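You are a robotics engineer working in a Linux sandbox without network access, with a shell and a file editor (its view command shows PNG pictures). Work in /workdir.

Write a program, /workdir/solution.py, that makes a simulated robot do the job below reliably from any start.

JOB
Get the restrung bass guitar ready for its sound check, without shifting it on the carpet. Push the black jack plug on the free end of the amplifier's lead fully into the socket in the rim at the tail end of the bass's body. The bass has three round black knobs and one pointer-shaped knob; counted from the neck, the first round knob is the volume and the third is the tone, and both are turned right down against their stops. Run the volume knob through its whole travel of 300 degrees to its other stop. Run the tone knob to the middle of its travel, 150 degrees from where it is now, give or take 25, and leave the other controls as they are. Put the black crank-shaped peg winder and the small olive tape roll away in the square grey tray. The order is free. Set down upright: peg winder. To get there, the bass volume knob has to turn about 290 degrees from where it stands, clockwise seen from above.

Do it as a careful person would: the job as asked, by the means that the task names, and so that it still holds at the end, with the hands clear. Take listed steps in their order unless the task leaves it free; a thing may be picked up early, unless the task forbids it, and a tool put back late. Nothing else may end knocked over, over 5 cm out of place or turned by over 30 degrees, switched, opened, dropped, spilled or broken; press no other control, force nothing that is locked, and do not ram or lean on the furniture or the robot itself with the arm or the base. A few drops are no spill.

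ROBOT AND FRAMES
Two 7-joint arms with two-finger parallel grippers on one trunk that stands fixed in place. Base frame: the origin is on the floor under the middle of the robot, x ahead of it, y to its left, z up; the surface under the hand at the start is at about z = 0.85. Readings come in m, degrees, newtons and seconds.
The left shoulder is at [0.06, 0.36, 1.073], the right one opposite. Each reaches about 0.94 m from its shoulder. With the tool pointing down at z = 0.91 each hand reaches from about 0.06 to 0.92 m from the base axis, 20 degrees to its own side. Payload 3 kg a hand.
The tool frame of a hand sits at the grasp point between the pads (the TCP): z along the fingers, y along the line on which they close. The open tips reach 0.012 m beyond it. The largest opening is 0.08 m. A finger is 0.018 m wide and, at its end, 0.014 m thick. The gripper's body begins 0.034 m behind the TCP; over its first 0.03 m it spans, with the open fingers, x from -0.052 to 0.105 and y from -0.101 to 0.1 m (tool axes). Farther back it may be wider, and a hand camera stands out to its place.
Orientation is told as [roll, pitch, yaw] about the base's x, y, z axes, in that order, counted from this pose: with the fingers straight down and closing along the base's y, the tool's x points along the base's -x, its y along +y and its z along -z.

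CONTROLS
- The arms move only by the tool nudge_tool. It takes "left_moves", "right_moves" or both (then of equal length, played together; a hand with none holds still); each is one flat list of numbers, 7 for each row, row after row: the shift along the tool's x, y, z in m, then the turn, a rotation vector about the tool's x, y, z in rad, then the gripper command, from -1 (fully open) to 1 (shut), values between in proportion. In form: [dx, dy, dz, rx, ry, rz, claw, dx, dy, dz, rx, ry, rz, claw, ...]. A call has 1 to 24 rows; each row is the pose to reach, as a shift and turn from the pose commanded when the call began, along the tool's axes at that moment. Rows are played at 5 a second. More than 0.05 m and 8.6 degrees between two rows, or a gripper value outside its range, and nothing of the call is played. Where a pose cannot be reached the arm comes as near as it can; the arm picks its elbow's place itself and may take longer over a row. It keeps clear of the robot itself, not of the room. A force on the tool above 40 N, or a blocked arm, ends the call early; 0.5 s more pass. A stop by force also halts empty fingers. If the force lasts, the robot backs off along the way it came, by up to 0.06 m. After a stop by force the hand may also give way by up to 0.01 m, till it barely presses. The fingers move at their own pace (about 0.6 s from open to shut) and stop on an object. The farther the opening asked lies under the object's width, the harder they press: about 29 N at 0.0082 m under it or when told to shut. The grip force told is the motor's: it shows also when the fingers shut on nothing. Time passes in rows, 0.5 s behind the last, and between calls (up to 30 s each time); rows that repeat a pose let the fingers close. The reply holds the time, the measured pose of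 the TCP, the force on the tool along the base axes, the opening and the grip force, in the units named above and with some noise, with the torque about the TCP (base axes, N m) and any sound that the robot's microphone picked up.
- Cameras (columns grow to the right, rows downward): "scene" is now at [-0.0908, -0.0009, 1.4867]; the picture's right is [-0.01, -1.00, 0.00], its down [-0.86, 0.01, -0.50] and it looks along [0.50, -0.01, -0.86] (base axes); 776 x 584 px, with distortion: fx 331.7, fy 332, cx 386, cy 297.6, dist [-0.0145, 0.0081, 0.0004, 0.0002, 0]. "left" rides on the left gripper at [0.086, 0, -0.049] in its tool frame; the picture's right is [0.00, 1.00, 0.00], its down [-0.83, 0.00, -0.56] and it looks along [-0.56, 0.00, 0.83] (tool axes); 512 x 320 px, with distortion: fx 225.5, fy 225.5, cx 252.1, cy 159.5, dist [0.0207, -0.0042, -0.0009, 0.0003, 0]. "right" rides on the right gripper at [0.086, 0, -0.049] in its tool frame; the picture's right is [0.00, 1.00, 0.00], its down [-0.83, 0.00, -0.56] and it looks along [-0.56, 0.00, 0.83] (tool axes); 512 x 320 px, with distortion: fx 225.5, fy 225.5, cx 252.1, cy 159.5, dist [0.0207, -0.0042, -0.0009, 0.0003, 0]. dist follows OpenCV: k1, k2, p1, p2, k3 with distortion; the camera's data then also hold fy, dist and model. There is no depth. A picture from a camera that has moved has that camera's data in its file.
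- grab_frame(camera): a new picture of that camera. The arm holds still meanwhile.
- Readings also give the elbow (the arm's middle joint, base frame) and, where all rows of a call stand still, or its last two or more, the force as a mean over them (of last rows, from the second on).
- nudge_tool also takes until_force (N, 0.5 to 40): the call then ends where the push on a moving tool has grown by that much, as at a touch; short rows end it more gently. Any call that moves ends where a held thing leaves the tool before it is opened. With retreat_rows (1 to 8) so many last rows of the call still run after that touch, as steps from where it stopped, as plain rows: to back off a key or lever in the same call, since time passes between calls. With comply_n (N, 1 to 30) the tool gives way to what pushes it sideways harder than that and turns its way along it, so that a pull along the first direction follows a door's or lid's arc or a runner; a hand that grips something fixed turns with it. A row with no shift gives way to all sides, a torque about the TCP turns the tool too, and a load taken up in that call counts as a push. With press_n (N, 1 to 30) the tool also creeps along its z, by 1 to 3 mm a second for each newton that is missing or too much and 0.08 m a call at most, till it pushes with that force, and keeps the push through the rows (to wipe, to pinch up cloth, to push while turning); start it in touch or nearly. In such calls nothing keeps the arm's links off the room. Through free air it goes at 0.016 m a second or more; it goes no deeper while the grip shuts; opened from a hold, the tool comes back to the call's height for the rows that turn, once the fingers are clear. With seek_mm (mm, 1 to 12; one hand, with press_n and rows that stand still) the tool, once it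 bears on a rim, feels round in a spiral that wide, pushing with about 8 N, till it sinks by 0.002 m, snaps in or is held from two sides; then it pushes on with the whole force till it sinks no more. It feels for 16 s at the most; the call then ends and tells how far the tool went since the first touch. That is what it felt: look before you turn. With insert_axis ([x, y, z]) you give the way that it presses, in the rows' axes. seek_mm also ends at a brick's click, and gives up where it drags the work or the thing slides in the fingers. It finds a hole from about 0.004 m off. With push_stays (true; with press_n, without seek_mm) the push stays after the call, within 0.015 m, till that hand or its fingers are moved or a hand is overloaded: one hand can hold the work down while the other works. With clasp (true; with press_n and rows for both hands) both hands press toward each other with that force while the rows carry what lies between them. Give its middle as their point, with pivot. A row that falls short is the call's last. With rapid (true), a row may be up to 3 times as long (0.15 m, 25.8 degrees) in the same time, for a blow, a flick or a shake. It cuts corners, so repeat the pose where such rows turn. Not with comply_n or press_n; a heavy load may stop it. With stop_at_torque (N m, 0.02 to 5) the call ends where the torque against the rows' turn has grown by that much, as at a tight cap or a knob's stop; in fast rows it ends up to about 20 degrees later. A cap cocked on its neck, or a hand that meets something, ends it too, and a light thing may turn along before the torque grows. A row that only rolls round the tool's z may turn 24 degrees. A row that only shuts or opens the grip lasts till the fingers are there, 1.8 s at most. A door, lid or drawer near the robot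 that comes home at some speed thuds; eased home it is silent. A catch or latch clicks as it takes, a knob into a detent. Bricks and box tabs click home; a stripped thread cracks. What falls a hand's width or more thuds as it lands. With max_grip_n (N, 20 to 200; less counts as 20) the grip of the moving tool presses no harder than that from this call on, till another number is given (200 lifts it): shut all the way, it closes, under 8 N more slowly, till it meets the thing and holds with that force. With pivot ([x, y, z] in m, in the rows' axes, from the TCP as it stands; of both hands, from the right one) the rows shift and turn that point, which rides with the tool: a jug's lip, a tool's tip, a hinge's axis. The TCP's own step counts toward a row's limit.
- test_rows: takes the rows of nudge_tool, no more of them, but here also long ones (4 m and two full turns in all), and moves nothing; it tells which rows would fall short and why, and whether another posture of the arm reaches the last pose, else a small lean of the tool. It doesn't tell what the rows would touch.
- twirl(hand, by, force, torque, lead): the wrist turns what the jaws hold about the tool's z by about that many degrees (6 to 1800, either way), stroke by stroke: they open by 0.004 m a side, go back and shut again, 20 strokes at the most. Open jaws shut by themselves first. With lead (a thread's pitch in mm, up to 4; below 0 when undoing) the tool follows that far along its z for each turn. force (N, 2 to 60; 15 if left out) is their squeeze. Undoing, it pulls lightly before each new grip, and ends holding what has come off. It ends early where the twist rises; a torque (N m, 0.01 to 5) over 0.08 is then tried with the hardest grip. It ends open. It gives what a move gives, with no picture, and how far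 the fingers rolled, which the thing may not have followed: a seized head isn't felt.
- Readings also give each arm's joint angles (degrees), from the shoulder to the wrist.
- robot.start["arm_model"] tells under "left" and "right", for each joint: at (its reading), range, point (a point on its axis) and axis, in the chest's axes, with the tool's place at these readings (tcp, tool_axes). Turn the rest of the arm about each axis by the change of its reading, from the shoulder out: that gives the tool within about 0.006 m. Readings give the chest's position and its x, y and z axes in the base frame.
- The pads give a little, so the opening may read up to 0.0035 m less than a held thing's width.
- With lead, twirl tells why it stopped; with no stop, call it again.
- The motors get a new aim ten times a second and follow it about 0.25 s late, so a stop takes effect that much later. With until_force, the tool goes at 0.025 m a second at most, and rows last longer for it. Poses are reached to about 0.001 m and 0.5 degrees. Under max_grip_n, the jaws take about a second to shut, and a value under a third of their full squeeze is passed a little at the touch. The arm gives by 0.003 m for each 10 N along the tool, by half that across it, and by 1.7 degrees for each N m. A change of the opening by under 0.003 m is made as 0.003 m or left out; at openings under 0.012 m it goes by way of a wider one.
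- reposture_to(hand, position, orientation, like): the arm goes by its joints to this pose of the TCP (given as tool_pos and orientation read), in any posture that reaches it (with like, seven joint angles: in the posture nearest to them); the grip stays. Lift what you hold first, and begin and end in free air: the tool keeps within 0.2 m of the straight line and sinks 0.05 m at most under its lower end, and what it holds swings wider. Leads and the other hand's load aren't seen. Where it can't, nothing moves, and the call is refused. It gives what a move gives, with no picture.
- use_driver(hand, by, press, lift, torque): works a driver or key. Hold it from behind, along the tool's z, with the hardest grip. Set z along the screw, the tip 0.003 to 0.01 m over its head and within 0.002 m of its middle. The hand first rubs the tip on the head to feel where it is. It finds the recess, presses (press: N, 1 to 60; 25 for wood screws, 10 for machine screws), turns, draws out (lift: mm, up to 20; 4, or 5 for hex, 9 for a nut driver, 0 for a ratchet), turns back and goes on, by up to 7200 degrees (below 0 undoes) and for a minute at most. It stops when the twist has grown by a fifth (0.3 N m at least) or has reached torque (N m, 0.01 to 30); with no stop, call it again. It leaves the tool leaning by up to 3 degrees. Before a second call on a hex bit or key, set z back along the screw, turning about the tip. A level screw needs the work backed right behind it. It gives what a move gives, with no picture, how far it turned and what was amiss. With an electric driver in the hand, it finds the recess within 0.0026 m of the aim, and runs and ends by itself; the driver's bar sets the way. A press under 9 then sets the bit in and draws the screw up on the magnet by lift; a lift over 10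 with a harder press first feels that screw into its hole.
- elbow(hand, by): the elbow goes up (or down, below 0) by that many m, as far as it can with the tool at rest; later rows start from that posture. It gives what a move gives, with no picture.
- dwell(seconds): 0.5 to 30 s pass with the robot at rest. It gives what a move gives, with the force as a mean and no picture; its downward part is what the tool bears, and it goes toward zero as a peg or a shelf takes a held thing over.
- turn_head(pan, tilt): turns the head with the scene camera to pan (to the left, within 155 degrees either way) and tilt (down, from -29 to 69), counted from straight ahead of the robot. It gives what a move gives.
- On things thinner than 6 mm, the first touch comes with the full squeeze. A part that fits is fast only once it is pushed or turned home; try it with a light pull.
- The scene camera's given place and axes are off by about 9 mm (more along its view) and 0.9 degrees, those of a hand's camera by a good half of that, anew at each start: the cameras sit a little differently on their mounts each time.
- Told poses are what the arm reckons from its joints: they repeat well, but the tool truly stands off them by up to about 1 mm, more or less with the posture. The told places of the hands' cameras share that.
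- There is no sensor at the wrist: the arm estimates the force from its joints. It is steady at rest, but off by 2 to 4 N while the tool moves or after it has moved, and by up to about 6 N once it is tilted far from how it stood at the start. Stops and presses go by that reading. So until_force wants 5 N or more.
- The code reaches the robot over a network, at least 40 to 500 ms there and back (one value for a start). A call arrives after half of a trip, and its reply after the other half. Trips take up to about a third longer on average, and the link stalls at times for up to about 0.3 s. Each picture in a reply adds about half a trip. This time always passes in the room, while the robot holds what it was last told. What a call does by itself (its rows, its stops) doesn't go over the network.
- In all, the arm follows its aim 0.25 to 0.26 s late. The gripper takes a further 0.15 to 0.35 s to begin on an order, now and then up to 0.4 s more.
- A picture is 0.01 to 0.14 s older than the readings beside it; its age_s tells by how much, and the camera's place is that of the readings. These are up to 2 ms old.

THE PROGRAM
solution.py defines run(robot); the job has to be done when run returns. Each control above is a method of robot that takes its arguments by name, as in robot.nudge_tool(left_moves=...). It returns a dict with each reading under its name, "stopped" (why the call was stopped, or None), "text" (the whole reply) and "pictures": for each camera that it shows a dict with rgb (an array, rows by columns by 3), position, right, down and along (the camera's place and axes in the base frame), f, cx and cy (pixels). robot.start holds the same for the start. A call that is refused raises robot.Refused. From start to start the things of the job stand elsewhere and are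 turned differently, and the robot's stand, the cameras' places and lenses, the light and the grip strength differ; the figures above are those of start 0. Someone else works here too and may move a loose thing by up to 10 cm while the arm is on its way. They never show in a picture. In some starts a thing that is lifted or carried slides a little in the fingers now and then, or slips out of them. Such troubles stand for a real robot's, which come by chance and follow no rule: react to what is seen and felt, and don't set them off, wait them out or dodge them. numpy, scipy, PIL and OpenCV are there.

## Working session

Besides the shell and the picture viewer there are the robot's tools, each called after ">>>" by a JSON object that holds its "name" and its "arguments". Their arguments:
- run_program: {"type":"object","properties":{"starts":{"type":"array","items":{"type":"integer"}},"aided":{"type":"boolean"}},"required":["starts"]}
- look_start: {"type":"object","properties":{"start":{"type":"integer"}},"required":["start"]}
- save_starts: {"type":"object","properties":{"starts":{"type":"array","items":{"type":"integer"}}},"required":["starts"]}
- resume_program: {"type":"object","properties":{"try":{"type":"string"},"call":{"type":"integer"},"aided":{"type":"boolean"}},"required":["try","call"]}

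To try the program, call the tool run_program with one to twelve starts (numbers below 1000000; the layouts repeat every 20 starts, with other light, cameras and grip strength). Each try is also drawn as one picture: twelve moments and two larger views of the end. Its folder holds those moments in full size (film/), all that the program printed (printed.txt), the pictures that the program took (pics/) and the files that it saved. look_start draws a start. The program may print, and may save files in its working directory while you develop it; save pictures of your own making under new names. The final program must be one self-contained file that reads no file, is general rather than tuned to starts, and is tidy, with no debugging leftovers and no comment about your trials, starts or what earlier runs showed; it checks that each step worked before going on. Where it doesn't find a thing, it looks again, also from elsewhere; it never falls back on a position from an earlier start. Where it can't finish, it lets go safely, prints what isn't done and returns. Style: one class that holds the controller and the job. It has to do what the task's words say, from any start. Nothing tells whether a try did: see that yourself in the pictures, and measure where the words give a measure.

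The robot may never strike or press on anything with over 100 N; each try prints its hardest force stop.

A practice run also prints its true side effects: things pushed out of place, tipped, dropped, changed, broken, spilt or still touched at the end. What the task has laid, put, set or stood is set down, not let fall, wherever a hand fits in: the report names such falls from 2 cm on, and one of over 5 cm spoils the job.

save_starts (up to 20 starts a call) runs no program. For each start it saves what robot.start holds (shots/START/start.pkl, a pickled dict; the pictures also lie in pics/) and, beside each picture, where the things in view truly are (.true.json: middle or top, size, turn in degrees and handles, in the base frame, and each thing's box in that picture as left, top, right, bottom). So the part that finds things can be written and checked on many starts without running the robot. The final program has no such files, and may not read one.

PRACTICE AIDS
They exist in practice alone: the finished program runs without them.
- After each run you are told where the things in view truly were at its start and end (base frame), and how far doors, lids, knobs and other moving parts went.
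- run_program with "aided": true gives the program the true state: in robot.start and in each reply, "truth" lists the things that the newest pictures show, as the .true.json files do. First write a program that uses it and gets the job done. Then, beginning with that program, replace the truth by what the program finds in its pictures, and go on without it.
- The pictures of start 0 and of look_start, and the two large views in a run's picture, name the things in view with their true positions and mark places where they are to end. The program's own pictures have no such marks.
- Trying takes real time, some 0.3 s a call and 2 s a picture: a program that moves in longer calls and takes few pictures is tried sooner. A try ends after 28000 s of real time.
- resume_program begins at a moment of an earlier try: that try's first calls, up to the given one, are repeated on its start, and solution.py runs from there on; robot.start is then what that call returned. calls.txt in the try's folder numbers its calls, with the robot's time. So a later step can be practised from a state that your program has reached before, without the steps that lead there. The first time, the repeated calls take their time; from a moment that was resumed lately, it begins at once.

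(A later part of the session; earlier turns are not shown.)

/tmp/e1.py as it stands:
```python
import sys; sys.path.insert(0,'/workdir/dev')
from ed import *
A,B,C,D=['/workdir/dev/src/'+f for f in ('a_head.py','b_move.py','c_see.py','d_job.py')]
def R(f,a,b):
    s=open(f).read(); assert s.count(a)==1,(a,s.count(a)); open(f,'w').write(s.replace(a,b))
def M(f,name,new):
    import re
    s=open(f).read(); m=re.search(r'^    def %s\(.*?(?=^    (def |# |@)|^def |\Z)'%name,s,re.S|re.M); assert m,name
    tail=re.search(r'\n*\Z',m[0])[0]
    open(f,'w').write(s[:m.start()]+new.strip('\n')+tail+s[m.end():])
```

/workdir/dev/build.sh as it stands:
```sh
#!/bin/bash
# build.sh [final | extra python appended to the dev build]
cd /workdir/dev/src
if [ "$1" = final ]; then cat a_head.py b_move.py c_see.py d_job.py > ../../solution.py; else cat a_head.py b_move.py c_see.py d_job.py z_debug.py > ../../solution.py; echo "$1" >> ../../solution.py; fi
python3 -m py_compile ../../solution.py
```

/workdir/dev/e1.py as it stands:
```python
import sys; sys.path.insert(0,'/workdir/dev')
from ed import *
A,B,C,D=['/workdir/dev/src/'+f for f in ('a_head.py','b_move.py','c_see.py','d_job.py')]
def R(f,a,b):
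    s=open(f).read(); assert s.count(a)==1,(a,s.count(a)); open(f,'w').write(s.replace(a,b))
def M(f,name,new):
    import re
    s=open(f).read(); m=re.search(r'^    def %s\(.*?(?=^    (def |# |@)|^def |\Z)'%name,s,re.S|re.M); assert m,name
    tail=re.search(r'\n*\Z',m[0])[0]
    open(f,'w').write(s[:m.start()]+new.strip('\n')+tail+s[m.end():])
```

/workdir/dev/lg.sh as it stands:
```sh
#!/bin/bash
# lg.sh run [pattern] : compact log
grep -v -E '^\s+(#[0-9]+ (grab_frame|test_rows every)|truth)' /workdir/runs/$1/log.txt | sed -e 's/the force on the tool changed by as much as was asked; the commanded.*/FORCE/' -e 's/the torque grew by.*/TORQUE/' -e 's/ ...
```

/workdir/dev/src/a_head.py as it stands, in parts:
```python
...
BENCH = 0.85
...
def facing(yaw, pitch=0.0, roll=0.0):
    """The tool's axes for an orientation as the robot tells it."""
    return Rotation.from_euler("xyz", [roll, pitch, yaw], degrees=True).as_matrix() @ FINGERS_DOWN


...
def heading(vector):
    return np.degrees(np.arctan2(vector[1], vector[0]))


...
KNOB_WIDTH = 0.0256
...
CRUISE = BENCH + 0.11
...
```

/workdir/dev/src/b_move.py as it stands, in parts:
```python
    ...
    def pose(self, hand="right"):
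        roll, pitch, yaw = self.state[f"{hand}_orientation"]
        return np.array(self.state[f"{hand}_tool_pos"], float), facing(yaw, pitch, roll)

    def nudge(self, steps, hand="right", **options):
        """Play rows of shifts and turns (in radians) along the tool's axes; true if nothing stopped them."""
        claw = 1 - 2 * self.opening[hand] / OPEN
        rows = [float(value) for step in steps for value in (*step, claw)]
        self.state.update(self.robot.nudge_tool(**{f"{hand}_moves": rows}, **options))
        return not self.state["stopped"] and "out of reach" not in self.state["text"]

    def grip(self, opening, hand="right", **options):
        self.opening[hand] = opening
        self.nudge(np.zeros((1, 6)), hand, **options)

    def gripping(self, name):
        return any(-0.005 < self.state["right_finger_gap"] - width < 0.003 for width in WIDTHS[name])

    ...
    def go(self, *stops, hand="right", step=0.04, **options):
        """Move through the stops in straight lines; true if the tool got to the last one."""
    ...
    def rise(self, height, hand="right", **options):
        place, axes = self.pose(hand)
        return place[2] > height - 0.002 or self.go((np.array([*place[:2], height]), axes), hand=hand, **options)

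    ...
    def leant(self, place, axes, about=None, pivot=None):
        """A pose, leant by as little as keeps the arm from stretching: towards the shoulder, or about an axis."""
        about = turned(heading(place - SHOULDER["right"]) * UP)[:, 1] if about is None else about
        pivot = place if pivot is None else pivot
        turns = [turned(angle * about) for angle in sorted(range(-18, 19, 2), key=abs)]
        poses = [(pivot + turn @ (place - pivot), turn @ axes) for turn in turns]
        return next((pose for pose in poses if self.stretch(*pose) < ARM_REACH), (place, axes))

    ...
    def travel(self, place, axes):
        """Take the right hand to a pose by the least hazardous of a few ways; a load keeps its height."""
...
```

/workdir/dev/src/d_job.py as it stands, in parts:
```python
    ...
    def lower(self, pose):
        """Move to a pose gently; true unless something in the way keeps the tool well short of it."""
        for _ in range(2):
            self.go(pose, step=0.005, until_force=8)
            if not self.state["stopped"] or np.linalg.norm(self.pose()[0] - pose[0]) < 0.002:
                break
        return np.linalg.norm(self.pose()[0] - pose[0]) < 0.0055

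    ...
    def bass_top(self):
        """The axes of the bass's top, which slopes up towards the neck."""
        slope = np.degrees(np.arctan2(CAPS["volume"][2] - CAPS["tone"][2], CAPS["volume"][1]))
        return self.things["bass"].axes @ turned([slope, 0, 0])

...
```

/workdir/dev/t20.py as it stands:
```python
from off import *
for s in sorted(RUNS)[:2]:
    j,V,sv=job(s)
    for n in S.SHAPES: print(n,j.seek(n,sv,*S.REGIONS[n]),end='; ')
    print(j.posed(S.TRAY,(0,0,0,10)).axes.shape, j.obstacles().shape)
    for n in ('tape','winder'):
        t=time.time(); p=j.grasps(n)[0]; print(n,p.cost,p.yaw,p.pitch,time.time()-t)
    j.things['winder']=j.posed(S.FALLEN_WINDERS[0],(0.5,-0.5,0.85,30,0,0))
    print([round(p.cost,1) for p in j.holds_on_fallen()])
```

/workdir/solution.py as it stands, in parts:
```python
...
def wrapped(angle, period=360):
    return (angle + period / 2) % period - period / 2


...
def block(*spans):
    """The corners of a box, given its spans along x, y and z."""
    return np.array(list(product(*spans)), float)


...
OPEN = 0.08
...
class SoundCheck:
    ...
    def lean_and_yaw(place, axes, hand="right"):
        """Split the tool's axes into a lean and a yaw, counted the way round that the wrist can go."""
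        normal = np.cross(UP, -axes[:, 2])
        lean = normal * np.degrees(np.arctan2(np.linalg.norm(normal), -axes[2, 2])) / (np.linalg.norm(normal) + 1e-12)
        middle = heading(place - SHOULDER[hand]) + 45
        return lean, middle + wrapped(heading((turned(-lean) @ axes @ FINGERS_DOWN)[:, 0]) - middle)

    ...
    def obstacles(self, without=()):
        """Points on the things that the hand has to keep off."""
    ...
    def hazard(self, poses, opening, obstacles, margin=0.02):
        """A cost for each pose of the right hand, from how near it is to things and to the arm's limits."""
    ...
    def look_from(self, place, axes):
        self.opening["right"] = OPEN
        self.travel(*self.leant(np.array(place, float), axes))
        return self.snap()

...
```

View /workdir/runs/023_start56/film.png

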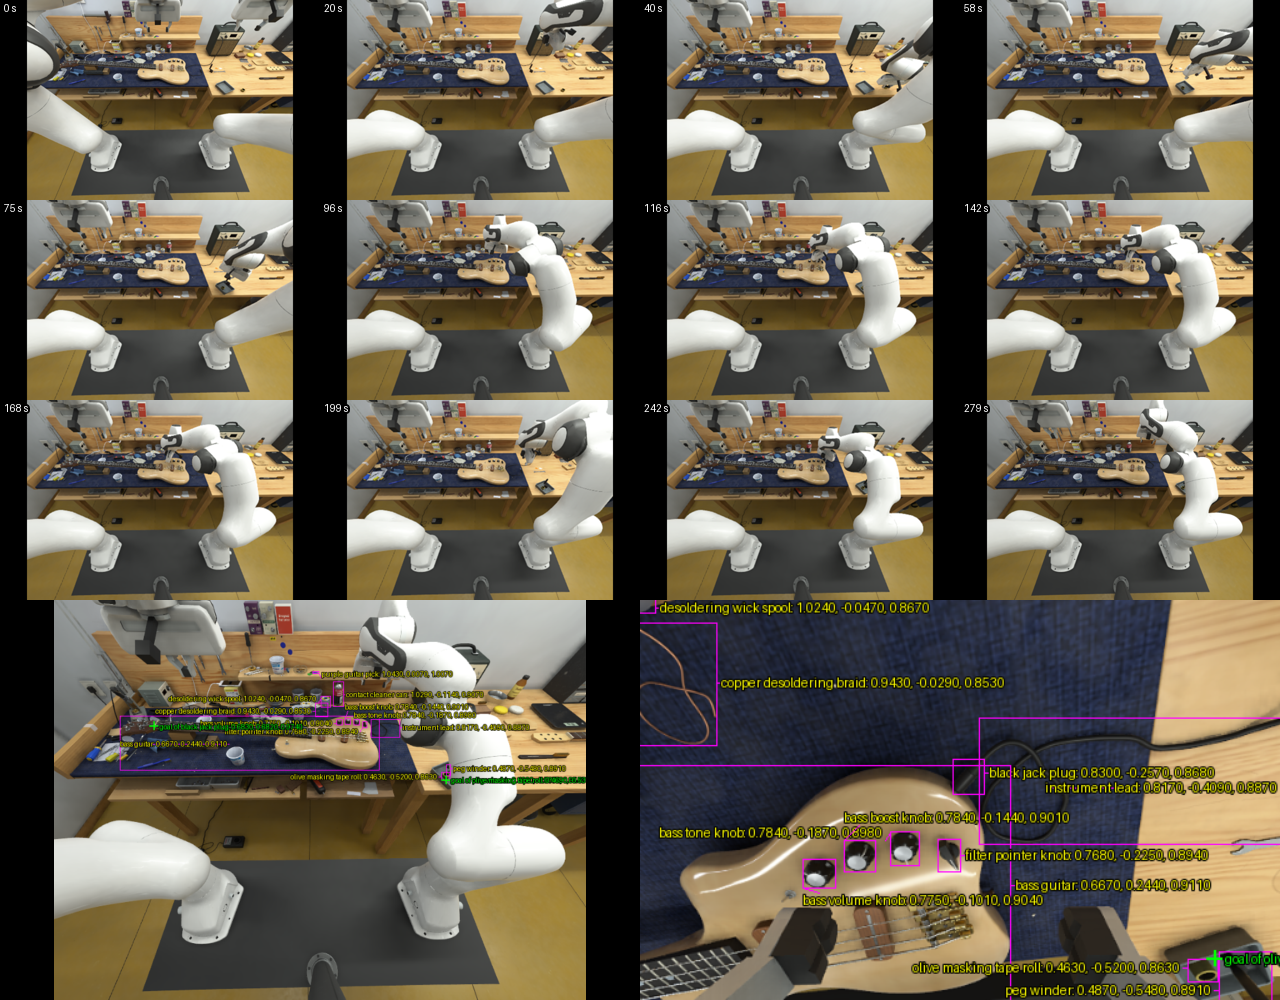

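```bash
cd /workdir/dev; for r in ../runs/016_* ../runs/023_*; do echo -n "$r: "; grep -h "stop_at_torque" $r/log.txt | sed -e 's/.*\] \[\(.*\)\] F.*M\([^ ]*\).*}/\1 M\2/' -e 's/(right hand).*//' | tr '\n' '|'; echo; done; ./build.sh "
def run(robot):
    j=SoundCheck(robot); j.opening['right']=0
    for tq in (0.15,0.15,0.3):
        j.roll(12 if tq>0.2 or j.state['right_orientation'][2]<130 else 30,1.5,stop_at_torque=tq)
        print(j.state['right_orientation'],j.state['right_moment'],j.state['stopped'])
        t=robot.grab_frame(camera='right')['truth']; print([ (x['name'],{k:v for k,v in x.items() if k not in ('name','box','centre','size')}) for x in t if 'bass volume' in x['name']])
"
```

```text
../runs/016_start55: -3.4, -3.0, 134.4 M0.06 stopped in row 6 |-2.9, -3.3, 127.5 M-0.03 stopped in row 11 |
../runs/016_start61: -2.7, -3.7, 122.1 M0.11 stopped in row 13 |
../runs/016_start67: -2.8, -3.3, 129.2 M0.19 stopped in row 9 |-3.2, -2.9, 135.1 M0.03 stopped in row 4 |-3.3, -2.6, 137.7 M-0.1 stopped in row 4 |
../runs/016_start71: -3.3, -3.0, 136.9 M0.04 stopped in row 3 |-2.7, -3.6, 125.3 M0.08 stopped in row 12 |
../runs/016_start72: -3.3, -3.1, 138.8 M-0.09 stopped in row 3 |-2.6, -3.8, 127.3 M0.05 stopped in row 11 |-3.1, -3.2, 137.8 M0.05 stopped in row 3 |
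../runs/016_start74: -2.6, -3.4, 122.9 M-0.11 stopped in row 13 |
../runs/016_start78: -2.3, -4.1, 121.5 M-0.09 stopped in row 15 |
../runs/016_start79: -2.3, -3.9, 122.5 M-0.01 stopped in row 14 |
../runs/023_start56: -2.3, -3.8, 121.3 M0.14 stopped in row 14 |
../runs/023_start65: -2.5, -3.7, 121.3 M0.0 stopped in row 15 |
../runs/023_start70: -2.3, -3.9, 122.3 M0.05 stopped in row 14 |
../runs/023_start75: -1.5, -4.1, 115.7 M0.14 stopped in row 18 |
```

>>> {"name": "resume_program", "arguments": {"try": "runs/023_start65", "call": 88, "aided": true}}

```text
start 65: the program ran to its end; ended at 147 s after 6 calls; force stops 0; side effects: bass volume is still touched; bass volume does not stay where it was left; picture: runs/024_start65/film.png
truly, at the start (base frame, m): black jack plug middle [0.633, -0.35, 0.856], turned -90.0 degrees; bass guitar middle [0.617, 0.294, 0.911], turned 38.0 degrees; bass volume knob middle [0.725, -0.052, 0.904], turned to 0.0 degrees (shut 0.0, open 300.0); bass tone knob middle [0.734, -0.137, 0.898], turned to 0.0 degrees (shut 0.0, open 300.0); peg winder middle [0.42, -0.411, 0.887], turned -122.0 degrees; grey tray top [0.583, -0.695, 0.854], turned -89.0 degrees; olive masking tape roll middle [0.483, -0.668, 0.859], turned 93.0 degrees; pickup selector switch middle [0.558, 0.182, 0.927], turned to 0.0 degrees (shut -22.0, open 22.0); pot nut spanner middle [0.63, -0.525, 0.851], turned -88.0 degrees; silver jack plug middle [0.858, -0.526, 1.053], turned -90.0 degrees
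truly, at the end (base frame, m): black jack plug middle [0.633, -0.35, 0.856], turned -90.0 degrees; bass guitar middle [0.617, 0.294, 0.911], turned 38.0 degrees; bass volume knob middle [0.725, -0.052, 0.904], turned to 300.0 degrees (shut 0.0, open 300.0); bass tone knob middle [0.734, -0.137, 0.898], turned to 151.0 degrees (shut 0.0, open 300.0); peg winder middle [0.606, -0.703, 0.891], turned -90.0 degrees; bass boost knob middle [0.734, -0.095, 0.901], turned to 20.0 degrees (shut 0.0, open 300.0); preamp switch middle [0.704, -0.009, 0.908], turned to 22.0 degrees (shut -22.0, open 22.0); filter pointer knob middle [0.718, -0.176, 0.894], turned to 135.0 degrees (shut 0.0, open 150.0); copper desoldering braid middle [0.893, 0.021, 0.853]; yoghurt cup middle [0.841, 0.149, 0.877], turned -15.0 degrees; solder spool middle [0.886, 0.108, 0.874], turned -10.0 degrees; contact cleaner can middle [0.979, -0.064, 0.907], turned -70.0 degrees; desoldering wick spool middle [0.974, 0.003, 0.867], turned 40.0 degrees; pickup selector switch middle [0.559, 0.182, 0.927], turned to 0.0 degrees (shut -22.0, open 22.0); empty string packet middle [0.975, 0.079, 0.85], its own corners [[0.996, 0.13, 0.85], [0.93, 0.049, 0.85], [0.955, 0.029, 0.85], [1.021, 0.109, 0.85]], 100% lying open; green guitar pick middle [0.98, 0.084, 1.006], turned -70.0 degrees
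truly, parts that move: bass volume knob turns from 0 (shut) to 300 (open) degrees: 0 at the start, 0 to 300 on the way, 300 at the end; bass tone knob turns from 0 (shut) to 300 (open) degrees: 0 at the start, 0 to 151 on the way, 151 at the end; pickup selector switch turns from -22 (shut) to 22 (open) degrees: 0 at the start, 0 to 0 on the way, 0 at the end; amplifier volume knob turns from 0 (shut) to 300 (open) degrees: 0 at the start, 0 to 0 on the way, 0 at the end; filter pointer knob turns from 0 (shut) to 150 (open) degrees: 135 at the start, 135 to 135 on the way, 135 at the end; bass boost knob turns from 0 (shut) to 300 (open) degrees: 20 at the start, 20 to 20 on the way, 20 at the end; contact cleaner spray button slides from 0 (shut) to 3 (open) mm: -0 at the start, -0 to -0 on the way, -0 at the end; preamp switch turns from -22 (shut) to 22 (open) degrees: 22 at the start, 22 to 22 on the way, 22 at the end
[-2.5, -3.7, 121.3] [0.07, -0.13, 0.0] stopped in row 15 (right hand): the torque grew by the amount asked; the commanded pose is now the measured one
[('bass volume knob', {'handles': [[0.725, -0.052, 0.906]], 'moves': 'turns', 'axis': [0.0, 0.08, -1.0], 'pivot': [0.725, -0.051, 0.897], 'now': 298.6, 'shut_open': [0.0, 300.0]})]
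[-2.2, -3.7, 117.5] [0.09, -0.06, 0.0] stopped in row 4 (right hand): the torque grew by the amount asked; the commanded pose is now the measured one
[('bass volume knob', {'handles': [[0.725, -0.052, 0.906]], 'moves': 'turns', 'axis': [0.0, 0.08, -1.0], 'pivot': [0.725, -0.051, 0.897], 'now': 299.6, 'shut_open': [0.0, 300.0]})]
[-1.4, -3.9, 105.8] [0.03, -0.23, -0.1] None
[('bass volume knob', {'handles': [[0.725, -0.052, 0.906]], 'moves': 'turns', 'axis': [0.0, 0.08, -1.0], 'pivot': [0.725, -0.051, 0.897], 'now': 300.0, 'shut_open': [0.0, 300.0]})]
```

```bash
cd /workdir/dev; cat > /tmp/p.py <<'EOF'
from e1 import *
M(D,'turn_knob','''
    def turn_knob(self, cap, yaws, angle, to_stop):
        """Turn a knob clockwise by an angle, in strokes between two yaws of the hand.

        The last degrees before a stop go slowly and a little too far: the light grip slips before the stop is strained.
        """
        top = self.bass_top()
        seat = cap.place + 0.001 * top[:, 2]
        quick = max(angle - 18, 0) if to_stop else angle
        axes = top @ facing(yaws[0] if quick >= 0 else yaws[1])
        self.travel(seat + 0.03 * top[:, 2], axes)
        self.grip(KNOB_WIDTH + 0.009)
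        if not self.lower((seat, axes)):
            raise RuntimeError("the fingers do not get round the knob")
        strokes, rolled = int(np.ceil(abs(quick) / (yaws[0] - yaws[1]))), 0
        for number in range(strokes + 3 * to_stop):
            if abs(rolled) > 0.5:
                self.roll(-rolled, 15)
            self.grip(0, max_grip_n=20)
            on_knob = self.gripping("knob")
            if on_knob and number < strokes:
                rolled = self.roll(quick / strokes, 7.5)
            elif on_knob:
                rolled = self.roll(min(angle, 24) + 9, 1.5, stop_at_torque=0.25)
            angle -= rolled
            self.grip(KNOB_WIDTH + 0.009)
            if not on_knob or (number >= strokes and angle < -5):
                break
        self.go((seat + 0.03 * top[:, 2], self.pose()[1]), step=0.015)
''')
M(D,'roll','''
    def roll(self, angle, pace, **options):
        """Turn the tool about its own axis, clockwise seen from above; return how far it got."""
        before = self.pose()[1]
        rolls = np.radians(np.linspace(0, angle, int(abs(angle) / pace + 0.99) + 1)[1:])
        if self.nudge([(0, 0, 0, 0, 0, roll) for roll in rolls], **options):
            return angle
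        return heading((before.T @ self.pose()[1])[:, 0])
''')
R(D,'''        self.rise(BENCH + 0.25)
''','''        self.rise(CRUISE)
        place, axes = self.pose()
        self.go(self.leant(np.array([*place[:2], BENCH + 0.25]), axes))
''')
EOF
PYTHONPATH=. python3 /tmp/p.py; ./build.sh "
SoundCheck.tidy=lambda s:None
SoundCheck.plug_in=lambda s:None
"
```

```text
(no output)
```

>>> {"name": "run_program", "arguments": {"starts": [57,59,60], "aided": true}}

```text
start 57: the program ran to its end; ended at 123 s after 68 calls; force stops 0; side effects: none; picture: runs/025_start57/film.png
truly, at the start (base frame, m): black jack plug middle [0.583, -0.35, 0.856], turned -90.0 degrees; bass guitar middle [0.567, 0.294, 0.911], turned 38.0 degrees; bass volume knob middle [0.675, -0.052, 0.904], turned to 0.0 degrees (shut 0.0, open 300.0); bass tone knob middle [0.684, -0.137, 0.898], turned to 0.0 degrees (shut 0.0, open 300.0); peg winder middle [0.676, -0.621, 0.887], turned 159.0 degrees; grey tray top [0.497, -0.695, 0.854], turned -80.0 degrees; olive masking tape roll middle [0.555, -0.843, 0.859], turned 39.0 degrees; bass boost knob middle [0.684, -0.095, 0.901], turned to 20.0 degrees (shut 0.0, open 300.0); pickup selector switch middle [0.508, 0.182, 0.927], turned to 0.0 degrees (shut -22.0, open 22.0); filter pointer knob middle [0.668, -0.176, 0.894], turned to 135.0 degrees (shut 0.0, open 150.0); pot nut spanner middle [0.58, -0.525, 0.851], turned -88.0 degrees; grey tray middle [0.497, -0.695, 0.862], turned -80.0 degrees
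truly, at the end (base frame, m): black jack plug middle [0.583, -0.35, 0.856], turned -90.0 degrees; bass guitar middle [0.567, 0.294, 0.911], turned 38.0 degrees; bass volume knob middle [0.674, -0.052, 0.904], turned to 299.4 degrees (shut 0.0, open 300.0); bass tone knob middle [0.684, -0.138, 0.898], turned to 151.4 degrees (shut 0.0, open 300.0); peg winder middle [0.676, -0.621, 0.887], turned 159.0 degrees; grey tray top [0.497, -0.695, 0.854], turned -80.0 degrees; bass boost knob middle [0.684, -0.095, 0.901], turned to 20.0 degrees (shut 0.0, open 300.0); filter pointer knob middle [0.667, -0.176, 0.894], turned to 135.0 degrees (shut 0.0, open 150.0); contact cleaner spray button middle [0.929, -0.064, 0.974], slid to -0.0 (shut 0.0, open 0.003); copper desoldering braid middle [0.843, 0.021, 0.853]; contact cleaner can middle [0.929, -0.064, 0.907], turned -70.0 degrees; purple guitar pick middle [0.943, 0.057, 1.007], turned -90.0 degrees; green guitar pick middle [0.93, 0.084, 1.006], turned -70.0 degrees; black guitar pick middle [0.949, 0.075, 1.006], turned 110.0 degrees; instrument lead middle [0.654, -0.369, 0.886]; solder spool middle [0.836, 0.108, 0.874], turned -10.0 degrees
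truly, parts that move: bass volume knob turns from 0 (shut) to 300 (open) degrees: 0 at the start, 0 to 299.4 on the way, 299.4 at the end; bass tone knob turns from 0 (shut) to 300 (open) degrees: 0 at the start, 0 to 151.4 on the way, 151.4 at the end; bass boost knob turns from 0 (shut) to 300 (open) degrees: 20 at the start, 20 to 20 on the way, 20 at the end; pickup selector switch turns from -22 (shut) to 22 (open) degrees: 0 at the start, 0 to 0 on the way, 0 at the end; filter pointer knob turns from 0 (shut) to 150 (open) degrees: 135 at the start, 135 to 135 on the way, 135 at the end; amplifier volume knob turns from 0 (shut) to 300 (open) degrees: 0 at the start, 0 to 0 on the way, 0 at the end; contact cleaner spray button slides from 0 (shut) to 3 (open) mm: -0 at the start, -0 to -0 on the way, -0 at the end; preamp switch turns from -22 (shut) to 22 (open) degrees: 22 at the start, 22 to 22 on the way, 22 at the end

start 59: the program ran to its end; ended at 131 s after 67 calls; force stops 0; side effects: none; picture: runs/025_start59/film.png
truly, at the start (base frame, m): black jack plug middle [0.633, -0.35, 0.856], turned -90.0 degrees; bass guitar middle [0.617, 0.294, 0.911], turned 38.0 degrees; bass volume knob middle [0.725, -0.052, 0.904], turned to 0.0 degrees (shut 0.0, open 300.0); bass tone knob middle [0.734, -0.137, 0.898], turned to 0.0 degrees (shut 0.0, open 300.0); peg winder middle [0.573, -0.688, 0.887], turned 166.0 degrees; grey tray top [0.405, -0.536, 0.854], turned -32.0 degrees; olive masking tape roll middle [0.584, -0.726, 0.859], turned -93.0 degrees; grey tray middle [0.405, -0.536, 0.862], turned -32.0 degrees; pickup selector switch middle [0.558, 0.182, 0.927], turned to 0.0 degrees (shut -22.0, open 22.0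)
truly, at the end (base frame, m): black jack plug middle [0.633, -0.35, 0.856], turned -90.0 degrees; bass guitar middle [0.617, 0.294, 0.911], turned 38.0 degrees; bass volume knob middle [0.725, -0.052, 0.904], turned to 299.1 degrees (shut 0.0, open 300.0); bass tone knob middle [0.734, -0.137, 0.898], turned to 151.1 degrees (shut 0.0, open 300.0); peg winder middle [0.573, -0.688, 0.887], turned 166.0 degrees; grey tray top [0.405, -0.536, 0.854], turned -32.0 degrees; olive masking tape roll middle [0.584, -0.726, 0.859], turned -93.0 degrees; bass boost knob middle [0.734, -0.095, 0.901], turned to 20.0 degrees (shut 0.0, open 300.0); filter pointer knob middle [0.718, -0.176, 0.894], turned to 135.0 degrees (shut 0.0, open 150.0); copper desoldering braid middle [0.893, 0.021, 0.853]; contact cleaner can middle [0.979, -0.064, 0.907], turned -70.0 degrees; purple guitar pick middle [0.993, 0.057, 1.007], turned -90.0 degrees; green guitar pick middle [0.98, 0.084, 1.006], turned -70.0 degrees; black guitar pick middle [0.999, 0.075, 1.006], turned 110.0 degrees; solder spool middle [0.886, 0.108, 0.874], turned -10.0 degrees; instrument lead middle [0.704, -0.369, 0.886]
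truly, parts that move: bass volume knob turns from 0 (shut) to 300 (open) degrees: 0 at the start, 0 to 300 on the way, 299.1 at the end; bass tone knob turns from 0 (shut) to 300 (open) degrees: 0 at the start, 0 to 151.1 on the way, 151.1 at the end; pickup selector switch turns from -22 (shut) to 22 (open) degrees: 0 at the start, 0 to 0 on the way, 0 at the end; amplifier volume knob turns from 0 (shut) to 300 (open) degrees: 0 at the start, 0 to 0 on the way, 0 at the end; filter pointer knob turns from 0 (shut) to 150 (open) degrees: 135 at the start, 135 to 135 on the way, 135 at the end; bass boost knob turns from 0 (shut) to 300 (open) degrees: 20 at the start, 20 to 20 on the way, 20 at the end; preamp switch turns from -22 (shut) to 22 (open) degrees: 22 at the start, 22 to 22 on the way, 22 at the end

start 60: the program ran to its end; ended at 108 s after 59 calls; force stops 0; side effects: none; picture: runs/025_start60/film.png
truly, at the start (base frame, m): black jack plug middle [0.583, -0.4, 0.856], turned -90.0 degrees; bass guitar middle [0.567, 0.244, 0.911], turned 38.0 degrees; bass volume knob middle [0.675, -0.102, 0.904], turned to 0.0 degrees (shut 0.0, open 300.0); bass tone knob middle [0.684, -0.187, 0.898], turned to 0.0 degrees (shut 0.0, open 300.0); peg winder middle [0.498, -0.457, 0.887], turned -111.0 degrees; grey tray top [0.38, -0.478, 0.854], turned -26.0 degrees; olive masking tape roll middle [0.561, -0.729, 0.859], turned 15.0 degrees; pickup selector switch middle [0.508, 0.132, 0.927], turned to 0.0 degrees (shut -22.0, open 22.0); grey tray middle [0.38, -0.478, 0.862], turned -26.0 degrees; bass boost knob middle [0.684, -0.145, 0.901], turned to 20.0 degrees (shut 0.0, open 300.0); pot nut spanner middle [0.58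, -0.575, 0.851], turned -88.0 degrees
truly, at the end (base frame, m): black jack plug middle [0.583, -0.4, 0.856], turned -90.0 degrees; bass guitar middle [0.568, 0.244, 0.911], turned 38.0 degrees; bass volume knob middle [0.675, -0.102, 0.904], turned to 300.0 degrees (shut 0.0, open 300.0); bass tone knob middle [0.684, -0.187, 0.898], turned to 151.5 degrees (shut 0.0, open 300.0); peg winder middle [0.498, -0.457, 0.887], turned -111.0 degrees; grey tray top [0.38, -0.478, 0.854], turned -26.0 degrees; olive masking tape roll middle [0.561, -0.729, 0.859], turned 15.0 degrees; bass boost knob middle [0.685, -0.145, 0.901], turned to 20.0 degrees (shut 0.0, open 300.0); filter pointer knob middle [0.668, -0.226, 0.894], turned to 135.0 degrees (shut 0.0, open 150.0); contact cleaner spray button middle [0.929, -0.114, 0.974], slid to -0.0 (shut 0.0, open 0.003); copper desoldering braid middle [0.843, -0.029, 0.853]; contact cleaner can middle [0.929, -0.114, 0.907], turned -70.0 degrees; purple guitar pick middle [0.943, 0.007, 1.007], turned -90.0 degrees; green guitar pick middle [0.93, 0.034, 1.006], turned -70.0 degrees; black guitar pick middle [0.949, 0.025, 1.006], turned 110.0 degrees; solder spool middle [0.836, 0.058, 0.874], turned -10.0 degrees
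truly, parts that move: bass volume knob turns from 0 (shut) to 300 (open) degrees: 0 at the start, 0 to 300 on the way, 300 at the end; bass tone knob turns from 0 (shut) to 300 (open) degrees: 0 at the start, 0 to 151.5 on the way, 151.5 at the end; pickup selector switch turns from -22 (shut) to 22 (open) degrees: 0 at the start, 0 to 0 on the way, 0 at the end; bass boost knob turns from 0 (shut) to 300 (open) degrees: 20 at the start, 20 to 20 on the way, 20 at the end; amplifier volume knob turns from 0 (shut) to 300 (open) degrees: 0 at the start, 0 to 0 on the way, 0 at the end; amplifier power switch turns from -22 (shut) to 22 (open) degrees: -22 at the start, -22 to -22 on the way, -22 at the end; filter pointer knob turns from 0 (shut) to 150 (open) degrees: 135 at the start, 135 to 135 on the way, 135 at the end; contact cleaner spray button slides from 0 (shut) to 3 (open) mm: -0 at the start, -0 to -0 on the way, -0 at the end
```

```bash
cd /workdir/dev; for r in 025_start57 025_start59; do W=190 ./lg.sh $r | sed -n '/turn_knob/,$p' | sed -n '20,60p'; echo; done
```

```text
   #46 r [0.6751,-0.051,0.9137] [1.4,-4.6,69.5] F[-0.4,0.9,0.4] M0.04 gap 0.035  
   #47 r [0.6727,-0.0522,0.9134] [-3.2,-2.8,140.8] F[0.1,0.8,-0.5] M0.0 gap 0.035  
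   #48 r [0.6734,-0.0518,0.9134] [-3.3,-2.8,140.5] F[3.7,1.6,0.5] M0.2 gap 0.0254 {'max_grip_n': 20} 
   #49 r [0.6734,-0.051,0.9139] [-2.5,-3.8,122.2] F[1.2,-0.3,2.1] M0.11 gap 0.0254 {'stop_at_torque': 0.25} stopped in row 14 (right hand): TORQUE
   #50 r [0.6734,-0.051,0.9139] [-2.5,-3.8,122.2] F[1.0,0.0,1.2] M0.12 gap 0.0346  
   #51 r [0.6733,-0.0508,0.9142] [-3.5,-2.8,140.7] F[1.8,-0.3,1.1] M0.06 gap 0.0346  
   #52 r [0.6729,-0.0513,0.9141] [-3.4,-2.9,140.6] F[2.0,-1.4,-0.3] M0.12 gap 0.024 {'max_grip_n': 20} 
   #53 r [0.6729,-0.0513,0.9142] [-3.4,-2.8,139.8] F[0.9,-0.7,0.5] M0.06 gap 0.0241 {'stop_at_torque': 0.25} stopped in row 3 (right hand): TORQUE
   #54 r [0.673,-0.0514,0.9142] [-3.4,-2.8,139.8] F[1.1,-0.8,0.4] M0.06 gap 0.0341  
   #55 r [0.6729,-0.0513,0.9143] [-3.4,-2.8,140.7] F[1.6,-1.5,0.1] M0.0 gap 0.0341  
   #56 r [0.6729,-0.0514,0.9143] [-3.4,-2.8,140.7] F[1.6,-1.6,0.2] M-0.01 gap 0.0239 {'max_grip_n': 20} 
   #57 r [0.6731,-0.0515,0.9144] [-3.4,-2.8,139.6] F[0.4,-1.5,1.5] M0.13 gap 0.024 {'stop_at_torque': 0.25} stopped in row 3 (right hand): TORQUE
   #58 r [0.6731,-0.0515,0.9144] [-3.4,-2.8,139.6] F[0.6,-1.0,1.3] M0.13 gap 0.035  
   #59 r [0.6732,-0.0542,0.9424] [-3.4,-2.8,139.6] F[-0.6,0.0,-1.3] M-0.06 gap 0.035  
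  106.0 turn_knob([Thing([0.673,-0.0521,0.9122] 0 q0.77 c228 line 330)]) -> None
   #60 r [0.6728,-0.0545,0.9607] [-3.4,-2.8,139.6] F[1.2,-0.8,-1.7] M0.19 gap 0.08  
   #61 r [0.6784,-0.0941,0.9693] [0.4,-0.1,-17.8] F[0.1,1.9,0.9] M0.06 gap 0.08  
   #62 r [0.6785,-0.0965,0.9701] [0.1,0.1,-25.0] F[1.0,-0.5,0.5] M-0.09 gap 0.08  
   #64 r [0.6785,-0.0955,0.9698] [0.1,0.2,134.1] F[0.8,1.3,-0.6] M0.05 gap 0.08  
   #65 r [0.6784,-0.0959,0.9696] [0.2,0.3,155.6] F[2.1,1.0,1.0] M-0.01 gap 0.08  
  119.9 read_knobs() -> {volume:Thing([0.6725,-0.0529,0.9122] 0 q0.77 c220 line 30),boost:Thing([0.6824,-0.0957,0.9089] 0 q0.84 c211 line 310),tone:Thing([0.6825,-0.1385,0.906] 0 q0.77 c210 
   #67 r [0.6786,-0.0966,1.1] [0.1,0.2,155.4] F[0.8,-0.4,1.3] M0.04 gap 0.08  
   #68 l [0.4198,0.3001,1.2799] [0.0,0.0,0.0] F[2.0,-0.2,-2.7] M0.13 gap 0.08  
END 122.5

   #46 r [0.7258,-0.0514,0.9127] [1.3,-4.4,69.7] F[-1.3,-0.4,-2.7] M0.01 gap 0.035  
   #47 r [0.7243,-0.0501,0.9123] [-3.7,-2.6,140.6] F[-0.2,0.5,-2.9] M-0.18 gap 0.035  
   #48 r [0.7236,-0.0515,0.9125] [-3.5,-2.7,140.2] F[-4.7,-3.0,-1.7] M-0.1 gap 0.026 {'max_grip_n': 20} 
   #49 r [0.7238,-0.0509,0.9124] [-2.4,-3.5,121.7] F[-2.1,-0.4,-1.4] M-0.04 gap 0.026 {'stop_at_torque': 0.25} stopped in row 14 (right hand): TORQUE
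   #50 r [0.7238,-0.051,0.9124] [-2.4,-3.5,121.7] F[-1.6,0.2,-2.1] M-0.06 gap 0.0348  
   #51 r [0.7237,-0.0512,0.9126] [-3.5,-2.6,140.3] F[0.6,-1.3,-2.8] M-0.12 gap 0.0348  
   #52 r [0.7234,-0.0514,0.9122] [-3.3,-2.7,140.3] F[-4.0,-2.2,-1.8] M-0.05 gap 0.0244 {'max_grip_n': 20} 
   #53 r [0.7236,-0.0516,0.9122] [-3.4,-2.6,140.0] F[-1.5,-1.7,-2.0] M0.0 gap 0.0244 {'stop_at_torque': 0.25} stopped in row 2 (right hand): TORQUE
   #54 r [0.7236,-0.0515,0.9122] [-3.4,-2.6,140.0] F[-1.0,-1.3,-2.2] M0.01 gap 0.0345  
   #55 r [0.7236,-0.0516,0.9122] [-3.4,-2.6,140.0] F[-1.0,-1.3,-2.2] M0.03 gap 0.0244 {'max_grip_n': 20} 
   #56 r [0.7235,-0.0515,0.9123] [-3.3,-2.6,139.8] F[-1.3,-0.1,-2.6] M-0.06 gap 0.0246 {'stop_at_torque': 0.25} stopped in row 2 (right hand): TORQUE
   #57 r [0.7235,-0.0515,0.9122] [-3.3,-2.6,139.8] F[-1.4,-0.5,-2.9] M-0.08 gap 0.0346  
   #58 r [0.7245,-0.0536,0.9415] [-3.3,-2.6,139.8] F[0.9,0.2,-2.8] M-0.03 gap 0.0346  
  112.5 turn_knob([Thing([0.7245,-0.0507,0.911] 0 q0.75 c242 line 330)]) -> None
   #59 r [0.7242,-0.0531,0.9609] [-3.4,-2.5,139.9] F[-1.0,0.5,-2.2] M-0.1 gap 0.0796  
   #60 r [0.7301,-0.0934,0.9688] [0.1,0.1,-18.0] F[-2.1,-0.2,-1.9] M-0.06 gap 0.0796  
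   #61 r [0.7304,-0.0957,0.9695] [0.0,0.1,-25.1] F[-0.8,-0.5,-2.3] M-0.04 gap 0.0796  
   #63 r [0.7294,-0.0948,0.9702] [0.1,0.1,134.1] F[-0.4,0.4,-3.5] M-0.15 gap 0.0796  
   #64 r [0.7292,-0.0948,0.9702] [0.1,0.2,155.6] F[-0.5,0.0,-2.4] M-0.05 gap 0.0796  
  126.9 read_knobs() -> {volume:Thing([0.7247,-0.0508,0.911] 0 q0.74 c245 line 30),boost:Thing([0.7343,-0.0944,0.9076] 0 q0.84 c232 line 310),tone:Thing([0.734,-0.1375,0.9045] 0 q0.75 c228 l
   #66 r [0.7299,-0.0957,1.0999] [0.1,0.2,155.3] F[0.0,-1.0,-2.4] M-0.12 gap 0.0796  
   #67 l [0.4197,0.3006,1.2805] [0.0,0.0,0.0] F[-1.0,-1.7,1.4] M0.03 gap 0.08  
END 130.5
```

```bash
cd /workdir/dev; cat > /tmp/p.py <<'EOF'
from e1 import *
R(D,"The last degrees before a stop go slowly and a little too far: the light grip slips before the stop is strained.","The last degrees before a stop go slowly, and a stop that is felt too early is tried again.")
R(D,"(number >= strokes and angle < -5)","(number >= strokes and angle < 0)")
EOF
PYTHONPATH=. python3 /tmp/p.py; ./build.sh final; awk 'length>120{print FILENAME": "FNR": "length}' ../solution.py; python3 -m pyflakes ../solution.py 2>&1 | head; wc -l ../solution.py; for n in $(grep -oE '^[A-Z_]+(, [A-Z_]+)* =' ../solution.py | tr -d '=,' ); do c=$(grep -cw $n ../solution.py); [ $c -lt 2 ] && echo unused $n; done; for n in $(grep -oP 'def \K\w+' ../solution.py); do c=$(grep -cw $n ../solution.py); [ $c -lt 2 ] && echo unused def $n; done
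```

```text
../solution.py: 440: 121
../solution.py: 587: 121
../solution.py: 590: 129
../solution.py: 691: 123
python3.13: No module named pyflakes
1137 ../solution.py
unused def __init__
```

```bash
cd /workdir/dev; for n in 440 587 590 691; do sed -n "$((n-2)),$((n+2))p" ../solution.py; echo ...; done
```

```text
        pad = 4 * cell * (np.ptp(corners, axis=0) > 2 * cell)
        spans = zip(corners.min(0) - [*pad[:2], -cell / 2], corners.max(0) + pad)
        points = block(*(np.arange(low, high, step) for (low, high), step in zip(spans, (cell / 2, cell / 2, 2 * cell))))
        points = points[np.random.default_rng(0).permutation(len(points))[:20000]]
        hulls = [ConvexHull(part).equations for part in parts]
...
        """A picture of a place from a safe pose, turned away from a yaw that has been tried."""
        options = list(product(np.arange(0, 360, 20), (0, -15), (0, 0.05)))
        poses = [(place + facing(yaw, pitch) @ [back, 0, -distance], facing(yaw, pitch)) for yaw, pitch, back in options]
        now = self.lean_and_yaw(*self.pose())[1]
        cost = self.hazard(poses, OPEN, self.obstacles()) + [
...
        now = self.lean_and_yaw(*self.pose())[1]
        cost = self.hazard(poses, OPEN, self.obstacles()) + [
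            abs(wrapped(yaw - now)) / 180 - pitch / 20 + 10 * back + 3 * (unlike is not None and abs(wrapped(yaw - unlike)) < 60)
            for yaw, pitch, back in options]
        return self.look_from(*poses[cost.argmin()])
...
        plans = []
        for pitch in (0, -8, -15, 12, 24):
            options = list(product(thing.yaw + np.arange(0, 360, 15), (0, -10, 10) if name == "tape" else (0,), (0, 0.07)))
            paths = []
            for yaw, roll, back in options:
...
```

```bash
cd /workdir/dev; cat > /tmp/p.py <<'EOF'
from e1 import *
R(C,'''        spans = zip(corners.min(0) - [*pad[:2], -cell / 2], corners.max(0) + pad)
        points = block(*(np.arange(low, high, step) for (low, high), step in zip(spans, (cell / 2, cell / 2, 2 * cell))))
''','''        low, high = corners.min(0) - [*pad[:2], -cell / 2], corners.max(0) + pad
        points = block(*map(np.arange, low, high, (cell / 2, cell / 2, 2 * cell)))
''')
M(D,'look_at','''
    def look_at(self, place, distance, anew=False):
        """A picture of a place from a safe pose; anew, from another side than the hand is on."""
        now = self.lean_and_yaw(*self.pose())[1]
        poses, efforts = [], []
        for yaw, pitch, back in product(np.arange(0, 360, 20), (0, -15), (0, 0.05)):
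            axes, turn = facing(yaw, pitch), abs(wrapped(yaw - now))
            poses.append((place + axes @ [back, 0, -distance], axes))
            efforts.append(turn / 180 - pitch / 20 + 10 * back + 3 * (anew and turn < 60))
        return self.look_from(*poses[np.argmin(self.hazard(poses, OPEN, self.obstacles()) + efforts)])
''')
R(D,'''                views = [self.look_at(last.place, distance)]
                views.append(self.look_at(last.place, distance, self.lean_and_yaw(*self.pose())[1]))
''','''                views = [self.look_at(last.place, distance, anew) for anew in (False, True)]
''')
R(D,'''        plans = []
        for pitch in (0, -8, -15, 12, 24):
            options = list(product(thing.yaw + np.arange(0, 360, 15), (0, -10, 10) if name == "tape" else (0,), (0, 0.07)))
''','''        rolls = (0, -10, 10) if name == "tape" else (0,)
        options = list(product(thing.yaw + np.arange(0, 360, 15), rolls, (0, 0.07)))
        plans = []
        for pitch in (0, -8, -15, 12, 24):
''')
R(D,'''        """Update a thing from a new view; false if it has moved, or has had to be searched for."""
''','''        """Update a thing from a new view; false if it has moved, None if a full hand cannot search for it."""
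''')
EOF
PYTHONPATH=. python3 /tmp/p.py; ./build.sh final; awk 'length>120{print FILENAME": "FNR": "length}' ../solution.py; python3 t20.py; cp -r src src_026
```

```text
amplifier True; bass True; plug True; tray True; tape True; winder True; (3, 3) (695, 3)
tape 0.33949276095388997 15.0 0 0.5584962368011475
winder 0.01922326412337436 -21.211005144312367 0 0.19089007377624512
[np.float64(0.7), np.float64(106.6), np.float64(4.0), np.float64(106.5), np.float64(4.1), np.float64(4.2)]
amplifier True; bass True; plug True; tray True; tape True; winder True; (3, 3) (695, 3)
tape 1.5580749971691126 30.0 12 0.6484599113464355
winder 0.01344719115891014 431.11443025824315 0 0.218963623046875
[np.float64(0.7), np.float64(106.6), np.float64(4.0), np.float64(106.5), np.float64(4.1), np.float64(4.2)]
```

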